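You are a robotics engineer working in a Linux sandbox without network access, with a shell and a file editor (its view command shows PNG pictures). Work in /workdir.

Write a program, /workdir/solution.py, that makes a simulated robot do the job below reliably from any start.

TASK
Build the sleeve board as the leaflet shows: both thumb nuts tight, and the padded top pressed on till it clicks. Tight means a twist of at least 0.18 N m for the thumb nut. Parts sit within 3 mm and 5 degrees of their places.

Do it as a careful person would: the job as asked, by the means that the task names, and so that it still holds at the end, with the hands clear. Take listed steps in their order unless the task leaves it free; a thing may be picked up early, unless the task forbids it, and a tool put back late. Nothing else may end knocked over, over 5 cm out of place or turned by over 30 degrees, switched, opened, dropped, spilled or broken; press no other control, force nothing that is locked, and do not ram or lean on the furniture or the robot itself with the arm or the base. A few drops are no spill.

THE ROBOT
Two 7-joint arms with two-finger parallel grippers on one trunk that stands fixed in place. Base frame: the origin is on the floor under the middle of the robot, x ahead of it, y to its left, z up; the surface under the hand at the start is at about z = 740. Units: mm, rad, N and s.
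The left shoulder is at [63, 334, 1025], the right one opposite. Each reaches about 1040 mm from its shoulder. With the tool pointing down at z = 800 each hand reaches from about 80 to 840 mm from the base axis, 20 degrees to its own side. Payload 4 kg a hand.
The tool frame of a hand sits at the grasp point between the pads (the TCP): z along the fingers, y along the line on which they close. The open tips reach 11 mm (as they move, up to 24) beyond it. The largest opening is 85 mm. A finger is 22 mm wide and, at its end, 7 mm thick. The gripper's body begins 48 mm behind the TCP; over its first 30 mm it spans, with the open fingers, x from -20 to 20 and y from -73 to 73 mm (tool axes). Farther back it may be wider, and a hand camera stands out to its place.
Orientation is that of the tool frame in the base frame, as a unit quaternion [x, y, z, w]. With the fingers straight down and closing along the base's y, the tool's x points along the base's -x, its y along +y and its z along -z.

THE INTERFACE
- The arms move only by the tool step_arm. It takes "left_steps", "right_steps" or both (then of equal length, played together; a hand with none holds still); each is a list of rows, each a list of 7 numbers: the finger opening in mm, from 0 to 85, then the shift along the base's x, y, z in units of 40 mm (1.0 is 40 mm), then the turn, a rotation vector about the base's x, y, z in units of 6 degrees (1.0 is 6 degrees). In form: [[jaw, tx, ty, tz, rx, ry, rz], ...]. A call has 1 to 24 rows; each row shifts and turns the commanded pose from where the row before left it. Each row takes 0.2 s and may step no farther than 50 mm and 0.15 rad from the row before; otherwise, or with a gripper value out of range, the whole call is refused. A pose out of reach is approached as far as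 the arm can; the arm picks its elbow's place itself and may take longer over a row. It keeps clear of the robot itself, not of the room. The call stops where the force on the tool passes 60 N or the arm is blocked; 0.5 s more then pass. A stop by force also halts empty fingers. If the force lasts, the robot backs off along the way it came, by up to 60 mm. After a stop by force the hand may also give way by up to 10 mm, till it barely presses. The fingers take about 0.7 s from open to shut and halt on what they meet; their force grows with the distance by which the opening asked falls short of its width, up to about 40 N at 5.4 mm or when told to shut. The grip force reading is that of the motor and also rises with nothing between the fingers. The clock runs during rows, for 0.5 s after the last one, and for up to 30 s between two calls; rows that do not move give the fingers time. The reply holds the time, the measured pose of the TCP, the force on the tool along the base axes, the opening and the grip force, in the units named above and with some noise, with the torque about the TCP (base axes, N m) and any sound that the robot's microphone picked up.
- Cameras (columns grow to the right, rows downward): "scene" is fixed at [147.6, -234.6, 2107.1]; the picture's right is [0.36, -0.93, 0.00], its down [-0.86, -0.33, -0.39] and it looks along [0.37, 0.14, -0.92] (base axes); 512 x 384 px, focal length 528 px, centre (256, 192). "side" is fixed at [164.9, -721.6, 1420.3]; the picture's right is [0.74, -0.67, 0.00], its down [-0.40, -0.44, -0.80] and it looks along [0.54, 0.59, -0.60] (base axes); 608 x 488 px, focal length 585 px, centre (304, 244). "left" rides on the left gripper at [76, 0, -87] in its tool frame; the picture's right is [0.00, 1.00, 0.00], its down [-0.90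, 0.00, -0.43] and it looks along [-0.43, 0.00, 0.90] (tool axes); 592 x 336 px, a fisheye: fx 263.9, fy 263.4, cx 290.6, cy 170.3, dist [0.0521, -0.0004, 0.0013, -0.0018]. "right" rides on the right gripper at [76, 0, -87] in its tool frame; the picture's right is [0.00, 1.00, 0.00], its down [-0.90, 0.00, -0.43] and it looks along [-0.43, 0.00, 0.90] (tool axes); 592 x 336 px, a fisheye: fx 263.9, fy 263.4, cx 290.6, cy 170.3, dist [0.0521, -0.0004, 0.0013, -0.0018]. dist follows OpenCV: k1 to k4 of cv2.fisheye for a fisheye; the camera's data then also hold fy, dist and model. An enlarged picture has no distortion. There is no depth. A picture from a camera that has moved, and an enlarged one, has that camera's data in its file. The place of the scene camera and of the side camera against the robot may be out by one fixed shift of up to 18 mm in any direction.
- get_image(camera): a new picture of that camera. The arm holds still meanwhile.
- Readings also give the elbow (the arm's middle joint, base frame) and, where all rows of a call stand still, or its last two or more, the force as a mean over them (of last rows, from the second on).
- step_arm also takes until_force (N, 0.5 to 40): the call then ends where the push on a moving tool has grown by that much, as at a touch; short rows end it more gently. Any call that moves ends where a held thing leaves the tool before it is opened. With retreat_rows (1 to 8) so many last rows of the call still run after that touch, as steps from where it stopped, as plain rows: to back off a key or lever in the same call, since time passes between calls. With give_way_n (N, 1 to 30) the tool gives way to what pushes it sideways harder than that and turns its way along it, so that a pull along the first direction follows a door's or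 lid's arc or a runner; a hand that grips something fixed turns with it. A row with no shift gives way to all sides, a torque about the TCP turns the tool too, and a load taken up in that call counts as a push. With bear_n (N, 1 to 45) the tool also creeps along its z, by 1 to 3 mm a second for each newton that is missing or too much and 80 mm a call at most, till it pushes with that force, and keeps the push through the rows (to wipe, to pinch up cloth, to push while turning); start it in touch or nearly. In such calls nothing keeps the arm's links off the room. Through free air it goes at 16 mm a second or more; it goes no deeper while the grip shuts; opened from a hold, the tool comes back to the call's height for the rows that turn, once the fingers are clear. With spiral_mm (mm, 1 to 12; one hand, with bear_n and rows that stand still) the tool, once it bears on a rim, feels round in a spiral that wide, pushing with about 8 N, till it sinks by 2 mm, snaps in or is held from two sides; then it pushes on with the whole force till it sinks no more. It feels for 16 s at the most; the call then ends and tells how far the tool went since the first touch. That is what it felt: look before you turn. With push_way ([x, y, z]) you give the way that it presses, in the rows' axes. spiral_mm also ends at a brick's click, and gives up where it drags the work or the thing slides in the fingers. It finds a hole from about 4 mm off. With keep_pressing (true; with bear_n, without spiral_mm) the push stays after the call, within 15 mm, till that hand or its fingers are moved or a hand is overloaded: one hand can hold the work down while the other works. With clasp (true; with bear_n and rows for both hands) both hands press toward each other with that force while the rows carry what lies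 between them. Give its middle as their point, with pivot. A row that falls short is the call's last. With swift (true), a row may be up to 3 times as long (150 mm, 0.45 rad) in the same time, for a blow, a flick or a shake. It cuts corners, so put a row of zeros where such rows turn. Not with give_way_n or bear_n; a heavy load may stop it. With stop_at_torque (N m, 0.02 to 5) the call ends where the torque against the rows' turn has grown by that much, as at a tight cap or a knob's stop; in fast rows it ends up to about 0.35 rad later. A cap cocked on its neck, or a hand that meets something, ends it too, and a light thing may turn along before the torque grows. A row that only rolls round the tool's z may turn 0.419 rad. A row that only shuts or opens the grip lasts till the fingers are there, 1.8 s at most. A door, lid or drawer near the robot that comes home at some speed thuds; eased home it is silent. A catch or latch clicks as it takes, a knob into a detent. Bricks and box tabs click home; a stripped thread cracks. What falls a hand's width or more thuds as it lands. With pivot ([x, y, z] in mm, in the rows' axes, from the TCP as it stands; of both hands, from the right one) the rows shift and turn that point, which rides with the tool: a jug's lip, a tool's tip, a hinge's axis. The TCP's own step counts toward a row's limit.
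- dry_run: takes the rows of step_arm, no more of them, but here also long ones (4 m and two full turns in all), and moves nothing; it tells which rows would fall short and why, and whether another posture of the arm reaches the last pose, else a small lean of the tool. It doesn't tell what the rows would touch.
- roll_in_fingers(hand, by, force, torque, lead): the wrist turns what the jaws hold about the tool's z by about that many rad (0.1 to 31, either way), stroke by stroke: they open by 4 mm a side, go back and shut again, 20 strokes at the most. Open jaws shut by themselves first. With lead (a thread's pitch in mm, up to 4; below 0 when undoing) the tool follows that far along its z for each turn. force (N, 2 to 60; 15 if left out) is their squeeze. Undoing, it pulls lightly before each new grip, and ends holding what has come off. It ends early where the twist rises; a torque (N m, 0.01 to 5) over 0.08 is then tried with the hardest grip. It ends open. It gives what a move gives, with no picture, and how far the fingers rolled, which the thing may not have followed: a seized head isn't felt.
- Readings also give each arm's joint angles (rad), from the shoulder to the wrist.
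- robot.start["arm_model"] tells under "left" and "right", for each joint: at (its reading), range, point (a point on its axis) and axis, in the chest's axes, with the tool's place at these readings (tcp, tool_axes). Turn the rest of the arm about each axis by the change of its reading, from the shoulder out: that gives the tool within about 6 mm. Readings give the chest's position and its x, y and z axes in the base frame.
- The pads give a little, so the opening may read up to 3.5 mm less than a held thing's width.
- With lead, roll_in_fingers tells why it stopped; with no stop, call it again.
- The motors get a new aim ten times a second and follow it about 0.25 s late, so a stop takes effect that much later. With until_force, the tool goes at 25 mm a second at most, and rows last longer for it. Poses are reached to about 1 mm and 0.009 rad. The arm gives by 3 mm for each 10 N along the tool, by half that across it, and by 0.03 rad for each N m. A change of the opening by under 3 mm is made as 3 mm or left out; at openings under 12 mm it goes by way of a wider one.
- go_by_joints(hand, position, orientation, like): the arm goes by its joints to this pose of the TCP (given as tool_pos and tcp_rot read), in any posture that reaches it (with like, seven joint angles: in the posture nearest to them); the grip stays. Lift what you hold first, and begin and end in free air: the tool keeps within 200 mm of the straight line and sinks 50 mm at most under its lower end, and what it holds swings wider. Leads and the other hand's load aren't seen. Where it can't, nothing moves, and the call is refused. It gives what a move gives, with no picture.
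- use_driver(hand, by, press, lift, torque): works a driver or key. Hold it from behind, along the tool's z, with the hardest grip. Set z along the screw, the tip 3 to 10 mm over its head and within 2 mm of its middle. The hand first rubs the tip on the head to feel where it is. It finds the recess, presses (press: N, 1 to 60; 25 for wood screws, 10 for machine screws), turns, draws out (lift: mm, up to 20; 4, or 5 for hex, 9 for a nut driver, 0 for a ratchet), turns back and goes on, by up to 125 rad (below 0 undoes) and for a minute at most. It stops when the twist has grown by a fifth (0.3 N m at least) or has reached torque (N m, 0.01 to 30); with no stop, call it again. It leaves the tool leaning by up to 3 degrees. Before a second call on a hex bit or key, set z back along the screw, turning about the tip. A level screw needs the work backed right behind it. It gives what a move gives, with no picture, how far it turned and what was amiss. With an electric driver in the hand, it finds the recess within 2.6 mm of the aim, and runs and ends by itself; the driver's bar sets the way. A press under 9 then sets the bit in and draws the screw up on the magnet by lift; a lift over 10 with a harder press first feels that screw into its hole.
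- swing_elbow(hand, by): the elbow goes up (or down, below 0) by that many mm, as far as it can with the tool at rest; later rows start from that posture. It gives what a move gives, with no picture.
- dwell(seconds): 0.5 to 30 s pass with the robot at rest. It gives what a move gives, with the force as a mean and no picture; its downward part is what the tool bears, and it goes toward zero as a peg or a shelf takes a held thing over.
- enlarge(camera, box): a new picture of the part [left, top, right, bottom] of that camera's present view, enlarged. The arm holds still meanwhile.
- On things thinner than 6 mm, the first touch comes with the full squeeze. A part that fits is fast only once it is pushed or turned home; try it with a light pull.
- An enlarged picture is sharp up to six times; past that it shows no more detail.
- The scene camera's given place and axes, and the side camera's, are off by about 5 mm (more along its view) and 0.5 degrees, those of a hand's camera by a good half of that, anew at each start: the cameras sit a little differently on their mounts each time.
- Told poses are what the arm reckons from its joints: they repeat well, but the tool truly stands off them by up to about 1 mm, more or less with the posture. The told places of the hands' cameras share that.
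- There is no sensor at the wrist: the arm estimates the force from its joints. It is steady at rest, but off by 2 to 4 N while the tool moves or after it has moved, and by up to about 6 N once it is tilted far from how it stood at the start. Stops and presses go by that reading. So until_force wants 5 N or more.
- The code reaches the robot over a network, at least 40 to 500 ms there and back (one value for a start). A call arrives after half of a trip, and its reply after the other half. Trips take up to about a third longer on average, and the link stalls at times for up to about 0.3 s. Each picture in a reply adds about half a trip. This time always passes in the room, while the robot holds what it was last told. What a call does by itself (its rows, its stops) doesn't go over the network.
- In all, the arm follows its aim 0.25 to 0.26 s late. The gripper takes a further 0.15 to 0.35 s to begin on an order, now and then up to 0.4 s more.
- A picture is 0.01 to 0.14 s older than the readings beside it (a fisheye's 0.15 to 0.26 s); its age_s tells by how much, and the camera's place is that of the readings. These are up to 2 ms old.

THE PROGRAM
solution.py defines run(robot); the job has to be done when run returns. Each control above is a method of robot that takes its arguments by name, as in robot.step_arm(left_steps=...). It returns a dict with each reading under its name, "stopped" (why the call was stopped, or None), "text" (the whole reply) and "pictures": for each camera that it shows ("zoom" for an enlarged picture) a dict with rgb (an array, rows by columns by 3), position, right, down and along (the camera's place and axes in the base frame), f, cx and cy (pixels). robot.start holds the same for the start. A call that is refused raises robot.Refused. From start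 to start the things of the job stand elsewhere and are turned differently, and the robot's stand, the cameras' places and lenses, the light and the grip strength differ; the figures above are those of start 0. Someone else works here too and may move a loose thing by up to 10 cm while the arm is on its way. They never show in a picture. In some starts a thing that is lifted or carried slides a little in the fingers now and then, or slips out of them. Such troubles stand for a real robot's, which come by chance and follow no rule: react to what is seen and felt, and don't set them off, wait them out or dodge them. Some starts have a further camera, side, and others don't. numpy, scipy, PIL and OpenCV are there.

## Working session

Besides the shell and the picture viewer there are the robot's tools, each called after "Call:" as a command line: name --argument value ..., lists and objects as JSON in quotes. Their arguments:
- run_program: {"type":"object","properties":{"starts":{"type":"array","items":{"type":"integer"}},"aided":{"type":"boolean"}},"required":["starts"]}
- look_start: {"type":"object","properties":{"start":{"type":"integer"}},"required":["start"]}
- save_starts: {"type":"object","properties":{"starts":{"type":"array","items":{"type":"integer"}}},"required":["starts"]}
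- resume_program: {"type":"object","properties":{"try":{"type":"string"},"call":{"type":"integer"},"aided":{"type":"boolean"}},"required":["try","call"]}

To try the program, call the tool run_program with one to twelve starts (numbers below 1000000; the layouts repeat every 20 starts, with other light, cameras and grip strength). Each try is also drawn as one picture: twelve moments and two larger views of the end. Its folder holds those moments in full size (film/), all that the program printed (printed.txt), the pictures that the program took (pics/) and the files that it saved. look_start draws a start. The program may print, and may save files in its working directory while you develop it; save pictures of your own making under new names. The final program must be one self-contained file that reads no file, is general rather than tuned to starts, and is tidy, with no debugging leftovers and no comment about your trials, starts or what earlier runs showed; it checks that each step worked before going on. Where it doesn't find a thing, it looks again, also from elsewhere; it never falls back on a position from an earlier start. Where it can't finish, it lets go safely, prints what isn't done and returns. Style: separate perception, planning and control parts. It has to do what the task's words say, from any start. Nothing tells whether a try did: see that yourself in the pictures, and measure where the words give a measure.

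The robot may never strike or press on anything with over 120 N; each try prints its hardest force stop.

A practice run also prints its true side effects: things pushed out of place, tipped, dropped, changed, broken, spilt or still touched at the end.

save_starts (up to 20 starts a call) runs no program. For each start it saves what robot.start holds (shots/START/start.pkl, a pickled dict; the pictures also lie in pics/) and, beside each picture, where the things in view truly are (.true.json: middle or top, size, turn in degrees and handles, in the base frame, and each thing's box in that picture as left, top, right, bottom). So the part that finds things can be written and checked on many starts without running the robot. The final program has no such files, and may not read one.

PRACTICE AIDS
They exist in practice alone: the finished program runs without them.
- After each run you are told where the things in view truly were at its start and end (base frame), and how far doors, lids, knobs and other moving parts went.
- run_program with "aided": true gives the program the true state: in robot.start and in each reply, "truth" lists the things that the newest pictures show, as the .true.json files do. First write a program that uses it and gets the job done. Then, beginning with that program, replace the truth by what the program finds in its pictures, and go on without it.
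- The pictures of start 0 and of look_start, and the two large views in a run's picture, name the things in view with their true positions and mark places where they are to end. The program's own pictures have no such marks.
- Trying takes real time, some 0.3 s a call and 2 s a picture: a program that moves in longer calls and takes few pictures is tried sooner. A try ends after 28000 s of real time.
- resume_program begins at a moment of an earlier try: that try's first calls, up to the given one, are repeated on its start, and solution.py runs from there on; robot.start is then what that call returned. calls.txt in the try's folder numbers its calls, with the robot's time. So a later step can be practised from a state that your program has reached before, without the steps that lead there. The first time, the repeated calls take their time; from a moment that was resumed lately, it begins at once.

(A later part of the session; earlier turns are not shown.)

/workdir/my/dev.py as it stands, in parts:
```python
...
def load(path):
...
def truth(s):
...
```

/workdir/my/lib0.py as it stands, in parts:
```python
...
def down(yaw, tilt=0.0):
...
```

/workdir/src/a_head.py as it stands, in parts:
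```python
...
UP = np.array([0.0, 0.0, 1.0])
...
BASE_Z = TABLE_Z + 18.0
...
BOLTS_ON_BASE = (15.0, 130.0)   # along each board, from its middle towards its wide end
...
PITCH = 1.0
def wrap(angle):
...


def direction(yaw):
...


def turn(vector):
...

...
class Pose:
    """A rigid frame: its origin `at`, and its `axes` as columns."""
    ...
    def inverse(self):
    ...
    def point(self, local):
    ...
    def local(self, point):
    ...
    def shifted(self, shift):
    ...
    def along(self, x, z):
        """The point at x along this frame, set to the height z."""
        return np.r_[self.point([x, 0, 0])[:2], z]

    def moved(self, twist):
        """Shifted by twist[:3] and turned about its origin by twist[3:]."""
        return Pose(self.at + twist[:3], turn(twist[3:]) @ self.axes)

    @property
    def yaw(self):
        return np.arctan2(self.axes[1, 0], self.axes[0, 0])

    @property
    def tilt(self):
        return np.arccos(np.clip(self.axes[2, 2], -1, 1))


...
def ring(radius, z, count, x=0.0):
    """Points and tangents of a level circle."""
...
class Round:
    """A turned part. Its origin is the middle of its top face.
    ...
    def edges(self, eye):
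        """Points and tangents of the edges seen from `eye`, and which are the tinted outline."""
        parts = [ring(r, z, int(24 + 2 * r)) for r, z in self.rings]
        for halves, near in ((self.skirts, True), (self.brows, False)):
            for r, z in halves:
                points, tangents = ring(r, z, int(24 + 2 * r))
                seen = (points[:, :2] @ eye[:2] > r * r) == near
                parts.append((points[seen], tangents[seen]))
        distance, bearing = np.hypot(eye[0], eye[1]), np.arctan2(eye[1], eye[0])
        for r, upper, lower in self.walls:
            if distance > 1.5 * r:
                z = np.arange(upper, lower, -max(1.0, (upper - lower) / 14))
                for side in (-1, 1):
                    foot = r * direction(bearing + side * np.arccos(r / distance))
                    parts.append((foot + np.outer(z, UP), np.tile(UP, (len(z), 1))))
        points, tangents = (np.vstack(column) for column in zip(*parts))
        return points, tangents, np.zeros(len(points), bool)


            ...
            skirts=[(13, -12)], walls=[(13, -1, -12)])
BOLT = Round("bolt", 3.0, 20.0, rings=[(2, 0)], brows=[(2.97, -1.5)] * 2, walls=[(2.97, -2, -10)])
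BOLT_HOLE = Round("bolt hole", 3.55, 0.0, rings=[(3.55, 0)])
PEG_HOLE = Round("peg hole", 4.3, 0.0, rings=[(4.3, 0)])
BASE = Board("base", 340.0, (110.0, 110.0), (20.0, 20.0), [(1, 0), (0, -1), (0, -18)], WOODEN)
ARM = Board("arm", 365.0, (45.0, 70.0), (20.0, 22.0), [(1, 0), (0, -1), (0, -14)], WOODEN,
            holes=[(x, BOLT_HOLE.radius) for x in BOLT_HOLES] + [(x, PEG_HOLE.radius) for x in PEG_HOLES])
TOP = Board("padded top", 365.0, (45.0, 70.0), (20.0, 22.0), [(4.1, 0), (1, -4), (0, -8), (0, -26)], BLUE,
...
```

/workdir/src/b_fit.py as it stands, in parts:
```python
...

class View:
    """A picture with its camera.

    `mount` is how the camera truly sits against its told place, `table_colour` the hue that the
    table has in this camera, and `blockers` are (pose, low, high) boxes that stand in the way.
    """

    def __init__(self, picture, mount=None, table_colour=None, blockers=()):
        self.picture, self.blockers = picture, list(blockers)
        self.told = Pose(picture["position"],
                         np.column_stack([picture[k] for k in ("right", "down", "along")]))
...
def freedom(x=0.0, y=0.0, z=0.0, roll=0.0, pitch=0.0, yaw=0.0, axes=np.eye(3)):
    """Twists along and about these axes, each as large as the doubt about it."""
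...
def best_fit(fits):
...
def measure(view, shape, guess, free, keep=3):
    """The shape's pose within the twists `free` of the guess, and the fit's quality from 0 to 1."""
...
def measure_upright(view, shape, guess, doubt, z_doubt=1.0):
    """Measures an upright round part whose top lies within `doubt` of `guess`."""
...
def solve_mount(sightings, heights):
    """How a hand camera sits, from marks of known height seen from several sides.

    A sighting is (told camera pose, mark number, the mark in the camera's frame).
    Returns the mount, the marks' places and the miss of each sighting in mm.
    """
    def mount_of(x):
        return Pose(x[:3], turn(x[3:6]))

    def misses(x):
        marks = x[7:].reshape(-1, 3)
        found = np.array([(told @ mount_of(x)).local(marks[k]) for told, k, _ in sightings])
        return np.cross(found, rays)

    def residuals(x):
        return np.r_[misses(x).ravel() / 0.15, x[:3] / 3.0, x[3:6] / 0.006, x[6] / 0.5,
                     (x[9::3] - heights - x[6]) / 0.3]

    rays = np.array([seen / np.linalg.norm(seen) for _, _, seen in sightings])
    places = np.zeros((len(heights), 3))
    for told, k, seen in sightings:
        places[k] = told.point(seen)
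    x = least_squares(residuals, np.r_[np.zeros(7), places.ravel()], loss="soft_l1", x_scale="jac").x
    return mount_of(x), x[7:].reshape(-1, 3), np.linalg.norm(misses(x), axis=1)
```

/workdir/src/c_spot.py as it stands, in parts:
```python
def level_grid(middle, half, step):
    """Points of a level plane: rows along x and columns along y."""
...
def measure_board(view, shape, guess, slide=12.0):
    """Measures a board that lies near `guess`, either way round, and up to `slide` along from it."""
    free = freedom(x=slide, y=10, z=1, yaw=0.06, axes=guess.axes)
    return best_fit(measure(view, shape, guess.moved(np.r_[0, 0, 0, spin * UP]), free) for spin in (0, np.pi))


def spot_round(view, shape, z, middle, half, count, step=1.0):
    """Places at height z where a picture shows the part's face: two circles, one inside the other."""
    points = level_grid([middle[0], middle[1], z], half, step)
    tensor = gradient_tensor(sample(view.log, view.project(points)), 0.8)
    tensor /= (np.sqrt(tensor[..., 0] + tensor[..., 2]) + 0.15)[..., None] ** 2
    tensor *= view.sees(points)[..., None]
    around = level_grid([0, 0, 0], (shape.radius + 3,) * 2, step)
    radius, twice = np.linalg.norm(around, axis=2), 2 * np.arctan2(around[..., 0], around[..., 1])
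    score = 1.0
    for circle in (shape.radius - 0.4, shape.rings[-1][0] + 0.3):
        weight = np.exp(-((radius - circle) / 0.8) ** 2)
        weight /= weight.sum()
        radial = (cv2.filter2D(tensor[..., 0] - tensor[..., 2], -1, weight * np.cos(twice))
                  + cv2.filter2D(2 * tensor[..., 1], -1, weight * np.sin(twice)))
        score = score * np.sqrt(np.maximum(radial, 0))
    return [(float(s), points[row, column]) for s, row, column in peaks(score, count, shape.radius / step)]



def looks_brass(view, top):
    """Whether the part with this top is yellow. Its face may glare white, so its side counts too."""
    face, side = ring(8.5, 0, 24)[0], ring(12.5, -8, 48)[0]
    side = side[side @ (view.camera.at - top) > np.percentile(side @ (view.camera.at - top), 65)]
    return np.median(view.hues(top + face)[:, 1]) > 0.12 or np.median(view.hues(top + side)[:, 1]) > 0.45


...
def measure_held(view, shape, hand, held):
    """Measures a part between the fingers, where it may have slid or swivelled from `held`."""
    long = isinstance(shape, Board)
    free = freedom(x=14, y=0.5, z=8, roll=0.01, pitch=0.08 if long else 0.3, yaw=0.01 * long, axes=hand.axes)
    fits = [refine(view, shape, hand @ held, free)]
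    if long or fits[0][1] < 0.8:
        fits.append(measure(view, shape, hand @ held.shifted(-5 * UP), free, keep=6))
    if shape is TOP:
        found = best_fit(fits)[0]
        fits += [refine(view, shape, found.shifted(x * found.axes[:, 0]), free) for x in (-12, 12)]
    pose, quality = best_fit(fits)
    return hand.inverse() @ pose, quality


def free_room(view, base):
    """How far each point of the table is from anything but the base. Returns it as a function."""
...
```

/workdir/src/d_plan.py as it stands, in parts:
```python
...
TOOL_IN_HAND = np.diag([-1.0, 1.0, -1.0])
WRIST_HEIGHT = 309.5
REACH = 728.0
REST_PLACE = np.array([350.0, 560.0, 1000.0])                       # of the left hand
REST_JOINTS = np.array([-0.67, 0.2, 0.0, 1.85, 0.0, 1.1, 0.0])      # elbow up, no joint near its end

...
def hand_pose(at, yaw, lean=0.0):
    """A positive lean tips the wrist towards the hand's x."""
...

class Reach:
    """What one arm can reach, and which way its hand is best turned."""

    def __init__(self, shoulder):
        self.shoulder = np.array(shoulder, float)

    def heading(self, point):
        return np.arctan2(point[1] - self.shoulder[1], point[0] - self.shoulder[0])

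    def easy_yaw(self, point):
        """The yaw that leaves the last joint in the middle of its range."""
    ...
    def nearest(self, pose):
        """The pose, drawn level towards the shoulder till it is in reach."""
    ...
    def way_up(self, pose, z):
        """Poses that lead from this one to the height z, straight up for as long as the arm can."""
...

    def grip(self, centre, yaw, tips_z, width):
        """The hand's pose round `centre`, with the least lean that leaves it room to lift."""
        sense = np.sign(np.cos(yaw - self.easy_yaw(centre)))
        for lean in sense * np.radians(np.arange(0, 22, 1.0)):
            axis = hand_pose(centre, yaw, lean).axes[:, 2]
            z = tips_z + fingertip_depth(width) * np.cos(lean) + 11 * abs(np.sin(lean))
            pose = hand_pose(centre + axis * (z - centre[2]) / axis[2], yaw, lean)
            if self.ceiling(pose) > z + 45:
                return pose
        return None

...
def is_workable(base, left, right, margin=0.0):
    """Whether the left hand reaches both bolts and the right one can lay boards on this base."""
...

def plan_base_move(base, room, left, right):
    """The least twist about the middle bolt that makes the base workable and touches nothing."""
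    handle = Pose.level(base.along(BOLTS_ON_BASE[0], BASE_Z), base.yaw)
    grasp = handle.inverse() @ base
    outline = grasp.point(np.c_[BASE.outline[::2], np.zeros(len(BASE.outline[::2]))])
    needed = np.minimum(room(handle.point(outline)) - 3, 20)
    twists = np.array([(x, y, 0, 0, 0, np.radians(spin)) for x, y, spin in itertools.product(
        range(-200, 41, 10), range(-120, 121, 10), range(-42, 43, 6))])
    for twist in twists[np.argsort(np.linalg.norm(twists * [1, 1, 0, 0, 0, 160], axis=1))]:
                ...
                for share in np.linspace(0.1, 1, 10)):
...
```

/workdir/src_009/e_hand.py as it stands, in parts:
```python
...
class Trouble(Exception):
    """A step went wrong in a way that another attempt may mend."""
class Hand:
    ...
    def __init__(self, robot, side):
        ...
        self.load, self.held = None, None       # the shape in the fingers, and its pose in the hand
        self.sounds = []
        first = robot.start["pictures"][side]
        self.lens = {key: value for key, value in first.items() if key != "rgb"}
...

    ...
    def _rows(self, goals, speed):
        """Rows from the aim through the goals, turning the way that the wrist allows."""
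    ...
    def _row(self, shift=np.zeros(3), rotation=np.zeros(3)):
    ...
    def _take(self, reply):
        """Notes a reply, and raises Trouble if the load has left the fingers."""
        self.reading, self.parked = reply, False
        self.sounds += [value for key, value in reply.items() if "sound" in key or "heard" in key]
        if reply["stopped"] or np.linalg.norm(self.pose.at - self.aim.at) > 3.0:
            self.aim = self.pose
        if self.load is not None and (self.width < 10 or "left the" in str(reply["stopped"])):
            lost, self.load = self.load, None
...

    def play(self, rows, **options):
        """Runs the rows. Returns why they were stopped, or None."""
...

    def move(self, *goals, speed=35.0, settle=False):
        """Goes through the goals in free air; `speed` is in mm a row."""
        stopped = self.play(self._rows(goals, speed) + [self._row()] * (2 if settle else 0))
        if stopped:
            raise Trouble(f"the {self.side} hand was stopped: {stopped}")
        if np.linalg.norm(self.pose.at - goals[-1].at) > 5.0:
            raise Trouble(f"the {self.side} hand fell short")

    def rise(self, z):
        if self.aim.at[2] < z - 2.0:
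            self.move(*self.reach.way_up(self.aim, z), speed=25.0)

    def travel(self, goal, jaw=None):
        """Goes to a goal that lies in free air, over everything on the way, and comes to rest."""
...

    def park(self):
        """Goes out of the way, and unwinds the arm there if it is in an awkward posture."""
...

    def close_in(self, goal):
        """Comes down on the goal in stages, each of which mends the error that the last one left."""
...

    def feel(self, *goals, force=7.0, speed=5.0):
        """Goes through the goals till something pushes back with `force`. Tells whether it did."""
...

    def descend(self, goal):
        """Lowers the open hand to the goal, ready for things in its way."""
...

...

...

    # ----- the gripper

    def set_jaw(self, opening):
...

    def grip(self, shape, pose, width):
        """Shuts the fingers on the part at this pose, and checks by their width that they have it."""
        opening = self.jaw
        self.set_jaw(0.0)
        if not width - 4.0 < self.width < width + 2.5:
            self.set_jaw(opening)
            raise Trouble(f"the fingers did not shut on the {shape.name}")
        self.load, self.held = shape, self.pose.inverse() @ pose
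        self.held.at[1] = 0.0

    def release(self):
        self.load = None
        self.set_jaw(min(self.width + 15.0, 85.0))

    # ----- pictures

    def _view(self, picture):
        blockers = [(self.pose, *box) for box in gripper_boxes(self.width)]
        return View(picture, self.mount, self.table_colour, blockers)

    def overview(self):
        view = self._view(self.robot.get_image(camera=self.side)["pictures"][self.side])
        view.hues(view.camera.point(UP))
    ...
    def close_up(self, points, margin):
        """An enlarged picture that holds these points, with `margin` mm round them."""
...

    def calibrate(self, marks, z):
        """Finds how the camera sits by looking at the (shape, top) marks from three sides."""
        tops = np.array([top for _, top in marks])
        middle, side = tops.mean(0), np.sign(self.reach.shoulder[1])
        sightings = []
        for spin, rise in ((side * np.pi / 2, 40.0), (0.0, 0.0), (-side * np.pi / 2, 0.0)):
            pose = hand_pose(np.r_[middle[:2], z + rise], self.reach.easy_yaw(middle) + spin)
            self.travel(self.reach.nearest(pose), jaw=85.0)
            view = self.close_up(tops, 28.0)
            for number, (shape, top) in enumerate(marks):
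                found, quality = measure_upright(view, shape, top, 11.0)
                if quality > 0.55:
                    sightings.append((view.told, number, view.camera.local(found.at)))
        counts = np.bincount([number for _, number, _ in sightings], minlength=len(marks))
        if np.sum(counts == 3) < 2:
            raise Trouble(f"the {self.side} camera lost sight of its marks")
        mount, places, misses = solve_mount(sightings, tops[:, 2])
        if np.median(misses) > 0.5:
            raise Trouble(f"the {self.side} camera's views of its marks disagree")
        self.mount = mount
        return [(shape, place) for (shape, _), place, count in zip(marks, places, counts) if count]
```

```bash
cd /workdir && python3 - <<'E'
p='src/a_head.py'; s=open(p).read()
s=s.replace("brows=[(2.97, -1.5)] * 2,","brows=[(2.97, -1.5)],")
s=s.replace('''        for halves, near in ((self.skirts, True), (self.brows, False)):
            for r, z in halves:
                points, tangents = ring(r, z, int(24 + 2 * r))''','''        for halves, near, count in ((self.skirts, True, 24), (self.brows, False, 54)):
            for r, z in halves:
                points, tangents = ring(r, z, int(count + 2 * r))''')
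s=s.replace('BOLT_HOLE = Round("bolt hole", 3.55, 0.0, rings=[(3.55, 0)])\n','').replace("(x, BOLT_HOLE.radius)","(x, 3.55)")
open(p,'w').write(s)

p='src/b_fit.py'; s=open(p).read()
s=s.replace("marks = x[7:].reshape(-1, 3)","marks = x[6:].reshape(-1, 3)")
s=s.replace('''        return np.r_[misses(x).ravel() / 0.15, x[:3] / 3.0, x[3:6] / 0.006, x[6] / 0.5,
                     (x[9::3] - heights - x[6]) / 0.3]''','''        return np.r_[misses(x).ravel() / 0.2, x[:3] / 6.0, x[3:6] / 0.006, (x[8::3] - heights) / 0.2]''')
s=s.replace("np.r_[np.zeros(7), places.ravel()]","np.r_[np.zeros(6), places.ravel()]").replace("return mount_of(x), x[7:]","return mount_of(x), x[6:]")
open(p,'w').write(s)

p='src/c_spot.py'; s=open(p).read()
s=s.replace('''def spot_round(''','''def measure_loose_board(view, shape, guess):
    """Measures a board that shows near `guess`, but may lie higher, lower or aslant."""
    ray = (guess.at - view.camera.at) / (guess.at - view.camera.at)[2]
    free = np.vstack([freedom(x=12, y=10, roll=0.05, pitch=0.15, yaw=0.06, axes=guess.axes), np.r_[25 * ray, 0, 0, 0]])
    level = measure_board(view, shape, guess)
    pose, quality = best_fit(measure(view, shape, guess.spun(spin), free, 6) for spin in (0, np.pi))
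    return (pose, quality) if quality > level[1] + 0.05 else level


def spot_round(''')
s=s.replace("guess.moved(np.r_[0, 0, 0, spin * UP])","guess.spun(spin)").replace("\n\n\n\ndef looks_brass","\n\n\ndef looks_brass")
s=s.replace("for x in (-12, 12)]","for x in (-36, -24, -12, 12, 24, 36)]")
open(p,'w').write(s)

p='src/a_head.py'; s=open(p).read()
s=s.replace('''    @property
    def yaw(self):''','''    def spun(self, angle):
        return Pose(self.at, turn(angle * UP) @ self.axes)

    @property
    def yaw(self):''')
open(p,'w').write(s)

p='src/d_plan.py'; s=open(p).read()
a=s.index("def plan_base_move(")
s=s[:a]+'''def trail(base, bolt_x, shift, twist, steps=8):
    """The poses of the base as it is drawn by one bolt and trails behind that like a cart.

    The fingers' friction on the bolt adds `twist`, in rad for each mm.
    """
    lever = bolt_x + DRAG_RADIUS ** 2 / bolt_x
    poses = [base]
    for _ in range(steps):
        yaw = poses[-1].yaw + (poses[-1].axes[:, 1] @ shift / lever + twist * np.linalg.norm(shift)) / steps
        poses.append(Pose.level(poses[-1].along(bolt_x, BASE_Z) + shift / steps - bolt_x * direction(yaw), yaw))
    return poses[1:]


def plan_base_move(base, room, left, right):
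    """The shortest pull that makes the base workable and touches nothing: a bolt and the base's poses."""
    outline = np.c_[BASE.outline[::2], np.zeros(len(BASE.outline[::2]))]
    needed = np.minimum(room(base.point(outline)) - 3, 20)
    shifts = level_grid([-80, 0, 0], (160, 160), 10.0).reshape(-1, 3)
    for shift, k, twist in itertools.product(sorted(shifts, key=np.linalg.norm), (0, 1), (0, -0.002, 0.002)):
        poses = trail(base, BOLTS_ON_BASE[k], shift, twist)
        if is_workable(poses[-1], left, right, margin=10.0) and all(
                (room(pose.point(outline)) >= needed).all() for pose in poses):
            return k, poses
    return None
'''
s=s.replace('''REST_PLACE = np.array([350.0, 560.0, 1000.0])                       # of the left hand
''','''DRAG_RADIUS = 130.0                                                 # of the base's friction on the table
REST_PLACE = np.array([350.0, 560.0, 1000.0])                       # of the left hand; the right mirrors it
WAIT_PLACE = np.array([540.0, 430.0, 960.0])                        # the same, with something in the fingers
''')
open(p,'w').write(s)
E
cat my/t9.py | head -30; head -30 my/t8.py
```

```text
exec(open('my/dev.py').read())
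for r in ('21','27','31','34'):
    log=load(f'runs/008_start{r}/log.pkl')
    for e in log[:8]:
        R=e['read']
        if e['cam']=='scene' or r=='34': print(r,e['n'],R['left_tool_pos'],R['left_joint angles'],R['left_elbow'],R['right_joint angles'],R['right_elbow'])
d=pickle.load(open('shots/0/start.pkl','rb')); print(d['arm_model']['left']['range'],d['arm_model']['right']['range'])
for s in sorted(glob.glob('shots/*/start.pkl')):
    d=pickle.load(open(s,'rb')); print(s[6:-10],d['left_joint angles'],d['right_joint angles'])
exec(open('my/t2.py').read().split("if __name__")[0])
L,R=Reach([60,330,1025]),Reach([60,-330,1025]); T2=[]
for s in range(20):
    d=pickle.load(open(f'shots/{s}/start.pkl','rb')); T=truth(s); t=T['sleeve board base'][0]; b=Pose.level([*t['centre'][:2],758],np.radians(t['yaw']))
    v=View(d['pictures']['scene']); t0=time.time(); room=free_room(v,b); ok=is_workable(b,L,R); tw=None if ok else plan_base_move(b,room,L,R)
    a,q=spot_board(v,ARM,774,b); ta=T['sleeve board arm'][0]
    print(s,ok,None if tw is None else (tw[:2],round(np.degrees(tw[5]))),round(time.time()-t0,1),'arm',round(q,2),np.round(a.at[:2]-ta['centre'][:2]))
    g=level_grid([620,0,740],(400,600),3.0); im=np.clip(sample(v.rgb,v.project(g)),0,255).astype(np.uint8)[...,::-1].copy(); im[room(g)<2]//=3; im[...,2][room(g)<2]+=90
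    if tw is not None:
        h=Pose.level(b.along(15,758),b.yaw); nb=h.moved(tw)@h.inverse()@b
        for p in nb.point(np.c_[BASE.outline,0*BASE.outline[:,0]]): cv2.circle(im,tuple(int(x) for x in ((p-g[0,0])/3)[1::-1]),1,(255,255,0),-1)
    im=im[::-1,::-1].copy(); cv2.putText(im,str(s),(3,14),0,0.5,(0,255,255),1); T2.append(im)
montage(T2,4,'my/a.png')
```

```bash
cd /workdir && cat > my/t22.py <<'E'
exec(open('my/dev.py').read())
L,R=Reach([60,330,1025]),Reach([60,-330,1025]); T2=[]
for s in range(20):
    d=pickle.load(open(f'shots/{s}/start.pkl','rb')); T=truth(s); t=T['sleeve board base'][0]; b=Pose.level([*t['centre'][:2],758],np.radians(t['yaw']))
    if is_workable(b,L,R): continue
    v=View(d['pictures']['scene']); t0=time.time(); room=free_room(v,b); p=plan_base_move(b,room,L,R)
    print(s,b.at[:2],t['yaw'],p and (p[0],(p[1][-1].at-b.at)[:2].round(),round(np.degrees(wrap(p[1][-1].yaw-b.yaw)))),round(time.time()-t0,1))
E
python3 my/t22.py
python3 - <<'E'
p='/workdir/src/e_hand.py'; s=open(p).read()
s=s.replace("        self.sounds = []\n","        self.sounds = \"\"\n")
s=s.replace('''    @property
    def part(self):''','''    @property
    def push(self):
        """The force with which the hand bears down."""
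        return self.reading[self.side + "_ft_force"][2]

    @property
    def part(self):''')
s=s.replace('''        self.sounds += [value for key, value in reply.items() if "sound" in key or "heard" in key]
        if reply["stopped"] or np.linalg.norm(self.pose.at - self.aim.at) > 3.0:
            self.aim = self.pose
        if self.load is not None and (self.width < 10 or "left the" in str(reply["stopped"])):''','''        self.sounds += str(reply.get("heard", ""))
        if reply["stopped"]:
            self.aim = self.pose
        if self.load is not None and self.width < 18:''')
a=s.index("    def move(self"); b=s.index("    def rise(self")
s=s[:a]+'''    def move(self, *goals, speed=35.0, settle=False):
        """Goes through the goals in free air; `speed` is in mm a row."""
        for way in (goals, goals[-1:]):
            stopped = self.play(self._rows(way, speed) + [self._row()] * (2 if settle else 0))
            if stopped:
                raise Trouble(f"the {self.side} hand was stopped: {stopped}")
            if np.linalg.norm(self.pose.at - self.aim.at) < 4.0:
                return
            self.aim = self.pose
        raise Trouble(f"the {self.side} hand fell short")

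'''+s[b:]
a=s.index("    def park(self"); b=s.index("    def close_in(self")
s=s[:a]+'''    def hover(self, point, jaw, spin=0.0):
        """Goes over a point, as near as it can."""
        yaw = self.reach.easy_yaw(point) + spin
        self.travel(self.reach.nearest(hand_pose(np.r_[point[:2], self.clear_z], yaw)), jaw)

    def park(self):
        """Goes out of the way, and unwinds the arm there if it is in an awkward posture."""
        if self.parked:
            return
        at = (WAIT_PLACE if self.load else REST_PLACE) * [1, np.sign(self.reach.shoulder[1]), 1]
        rest = hand_pose(at, self.reach.easy_yaw(at))
        self.rise(self.clear_z)
        self.play(self._rows([rest], 40.0))
        joints = np.array(self.reading[self.side + "_joint angles"])
        if not self.load and (np.abs(joints - REST_JOINTS) > [1.0, 0.25, 1.0, 0.3, 0.4, 0.3, 0.6]).any():
            quaternion = Rotation.from_matrix(rest.axes @ TOOL_IN_HAND).as_quat()
            with suppress(self.robot.Refused):
                self._take(self.robot.go_by_joints(hand=self.side, position=at.tolist(),
                                                   orientation=quaternion.tolist(), like=REST_JOINTS.tolist()))
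        self.aim = self.pose
        if np.linalg.norm(self.pose.at - at) > 60.0:
            raise Trouble(f"the {self.side} hand does not get out of the way")
        self.parked = True

'''+s[b:]
a=s.index("    def descend(self"); b=s.index("    # ----- the gripper")
s=s[:a]+'''    def descend(self, goal, slack=3.0):
        """Lowers the hand to the goal, or till it touches something within `slack` above that."""
        self.aim = self.pose
        way = self.reach.way_up(goal, self.aim.at[2])[::-1]
        self.move(way[0])
        if self.feel(*way[1:], goal) and self.pose.at[2] > goal.at[2] + slack:
            raise Trouble(f"the {self.side} hand met something on its way down")

    def bear_down(self, force):
        """Builds up this push on what the hand touches, and eases off. Returns the height reached."""
        start, heard = self.aim, self.sounds
        for _ in range(8):
            if self.push > force - 2.5 or self.sounds != heard:
                break
            if self.play(self._rows([self.aim.shifted((self.push - force) / STIFFNESS * UP)], 3.0)):
                break
        lowest = self.pose.at[2]
        self.move(start.shifted(3.0 * UP), speed=10.0)
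        return lowest

    def roll(self, angle, squeeze, torque):
        """Screws what lies between the fingers in or out. Tells whether the torque was reached."""
        stopped = self._take(self.robot.roll_in_fingers(
            hand=self.side, by=angle, force=squeeze, torque=torque, lead=float(np.copysign(PITCH, angle))))
        self.aim, self.jaw = self.pose, self.width
        if self.width < 10:
            raise Trouble("nothing lies between the fingers")
        return "twist" in str(stopped)

'''+s[b:]
a=s.index("    def grip(self"); b=s.index("    # ----- pictures")
s=s[:a]+'''    def grip(self, shape, pose, width):
        """Shuts the fingers on the part at this pose, and checks by their width that they have it."""
        opening = self.jaw
        self.set_jaw(0.0)
        if not width - 4.0 < self.width < width + 2.5:
            self.set_jaw(opening)
            raise Trouble(f"the fingers did not shut on the {shape.name}")
        self.load, self.held, self.source = shape, squared(self.pose.inverse() @ pose), pose

    def release(self):
        self.load = None
        self.set_jaw(min(self.width + 15.0, 85.0))

    def put_back(self):
        """Sets the load down where it came from."""
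        if self.load is not None:
            goal = Pose(self.source.at - self.source_axes @ self.held.at, self.source_axes)
            self.travel(self.reach.way_up(goal, self.clear_z)[-1])
            self.descend(goal.shifted(-3.0 * UP), slack=np.inf)
            self.release()

'''+s[b:]
s=s.replace('''self.load, self.held, self.source = shape, squared(self.pose.inverse() @ pose), pose''','''self.load, self.held, self.source = shape, squared(self.pose.inverse() @ pose), self.pose''')
s=s.replace('''            goal = Pose(self.source.at - self.source_axes @ self.held.at, self.source_axes)
            self.travel(self.reach.way_up(goal, self.clear_z)[-1])
            self.descend(goal.shifted(-3.0 * UP), slack=np.inf)''','''            self.travel(self.reach.way_up(self.source, self.clear_z)[-1])
            self.descend(self.source.shifted(-3.0 * UP), slack=np.inf)''')
s=s.replace('''        self.sounds = ""
''','''        self.source = None                      # the hand's pose where it took the load
        self.sounds = ""
''')
a=s.index("    def calibrate(self")
s=s[:a]+'''    def calibrate(self, marks, z):
        """Finds how the camera sits by looking at the (shape, top) marks from five places."""
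        tops = np.array([top for _, top in marks])
        middle, quarter = tops.mean(0), np.copysign(np.pi / 2, self.reach.shoulder[1])
        sightings = []
        for spin, aside, rise in ((quarter, 0, 40), (0, 100, 110), (0, -100, 60), (0, 0, 0), (-quarter, 0, 0)):
            pose = hand_pose(np.r_[middle[:2], z + rise], self.reach.easy_yaw(middle) + spin)
            self.travel(self.reach.nearest(pose.shifted(aside * pose.axes[:, 1])), jaw=85.0)
            view = self.close_up(tops, 28.0)
            for number, (shape, top) in enumerate(marks):
                found, quality = measure_upright(view, shape, top, 13.0)
                if quality > GOOD_FIT:
                    sightings.append((view.told, number, view.camera.local(found.at)))
        counts = np.bincount([number for _, number, _ in sightings], minlength=len(marks))
        if np.sum(counts >= 4) < 2:
            raise Trouble(f"the {self.side} camera lost sight of its marks")
        mount, places, misses = solve_mount(sightings, tops[:, 2])
        if np.median(misses) > 0.6:
            raise Trouble(f"the {self.side} camera's views of its marks disagree")
        self.mount = mount
        return [(shape, place) for (shape, _), place, count in zip(marks, places, counts) if count]
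'''
open(p,'w').write(s)

p='/workdir/src/d_plan.py'; s=open(p).read()
s=s.replace('''REACH = 728.0
''','''REACH = 728.0
STIFFNESS = 2.5                                                     # N for each mm of push, at the most
''')
s=s.replace('''class Reach:''','''def squared(held):
    """A part's pose in the hand after the shutting pads have centred it and lined it up."""
    return Pose(held.at * [1, 0, 1], turn([0, np.arctan2(held.axes[0, 2], held.axes[2, 2]), 0]))


class Reach:''')
open(p,'w').write(s)
p='/workdir/src/b_fit.py'; s=open(p).read()
s=s.replace('''

class View:''','''
GOOD_FIT = 0.6      # the share of a shape's lines that a picture has to show


class View:''')
open(p,'w').write(s)
E
grep -h "roll l" runs/0{09,10,11}*/trace.txt | sed 's/.*strokes.: [0-9]*}//; s/.* j-*[0-9.]* //' | sort | uniq -c; grep -h "measure_held \|measure_upright \['[wtp][aho]" runs/009*/trace.txt | awk '{print $2,$3,$NF}' | sort | awk '{k=$1$2; if(c[k]++<8) printf "%s %s %s\n",$1,$2,$3}' | paste -sd' '
```

```text
1 [580. -24.] -63.0 (0, array([-48.,  41.]), -9) 0.5
4 [591. -72.] 44.0 (0, array([-39., -21.]), 6) 0.4
5 [573.  51.] -16.0 (0, array([-30.,  20.]), 1) 0.4
6 [553. -12.] -25.0 (0, array([-41.,  28.]), 6) 0.4
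10 [568.  35.] -18.0 (0, array([-40.,  10.]), 0) 0.3
11 [663. -24.] -82.0 (0, array([-105.,   -0.]), -18) 0.6
12 [518. -68.] -56.0 (0, array([-40.,  40.]), -1) 0.4
13 [665.  -2.] 112.0 (1, array([-79.,  81.]), 36) 0.8
14 [655.  20.] 128.0 (1, array([-65.,  52.]), 24) 0.6
15 [650. -55.] 63.0 (0, array([-20.,  20.]), 1) 0.3
17 [582. -16.] 11.0 (1, array([-51.,  14.]), -2) 0.4
     28  
     10  the jaws are shut, and hold nothing
     29  the twist at the wrist rose to the torque asked for
measure_held ['arm'] 0.91) measure_held ['arm'] 0.92) measure_held ['arm'] 0.93) measure_held ['arm'] 0.93) measure_held ['arm'] 0.94) measure_held ['arm'] 0.94) measure_held ['arm'] 0.94) measure_held ['arm'] 0.94) measure_held ['post'] 0.75) measure_held ['post'] 0.83) measure_held ['post'] 0.84) measure_held ['post'] 0.86) measure_held ['post'] 0.86) measure_held ['post'] 0.86) measure_held ['post'] 0.87) measure_held ['post'] 0.88) measure_held ['thumb 0.83) measure_held ['thumb 0.83) measure_held ['thumb 0.84) measure_held ['thumb 0.85) measure_held ['thumb 0.85) measure_held ['thumb 0.86) measure_held ['thumb 0.88) measure_held ['thumb 0.91) measure_held ['washer'] 0.88) measure_held ['washer'] 0.89) measure_held ['washer'] 0.91) measure_held ['washer'] 0.93) measure_held ['washer'] 0.93) measure_held ['washer'] 0.93) measure_held ['washer'] 0.93) measure_held ['washer'] 0.94) measure_upright ['post'] 0.66) measure_upright ['post'] 0.66) measure_upright ['post'] 0.69) measure_upright ['post'] 0.71) measure_upright ['post'] 0.72) measure_upright ['post'] 0.72) measure_upright ['post'] 0.73) measure_upright ['post'] 0.74) measure_upright ['thumb 0.00) measure_upright ['thumb 0.01) measure_upright ['thumb 0.01) measure_upright ['thumb 0.02) measure_upright ['thumb 0.02) measure_upright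 ['thumb 0.03) measure_upright ['thumb 0.03) measure_upright ['thumb 0.04) measure_upright ['washer'] 0.26) measure_upright ['washer'] 0.42) measure_upright ['washer'] 0.49) measure_upright ['washer'] 0.61) measure_upright ['washer'] 0.61) measure_upright ['washer'] 0.65) measure_upright ['washer'] 0.68) measure_upright ['washer'] 0.68)
```

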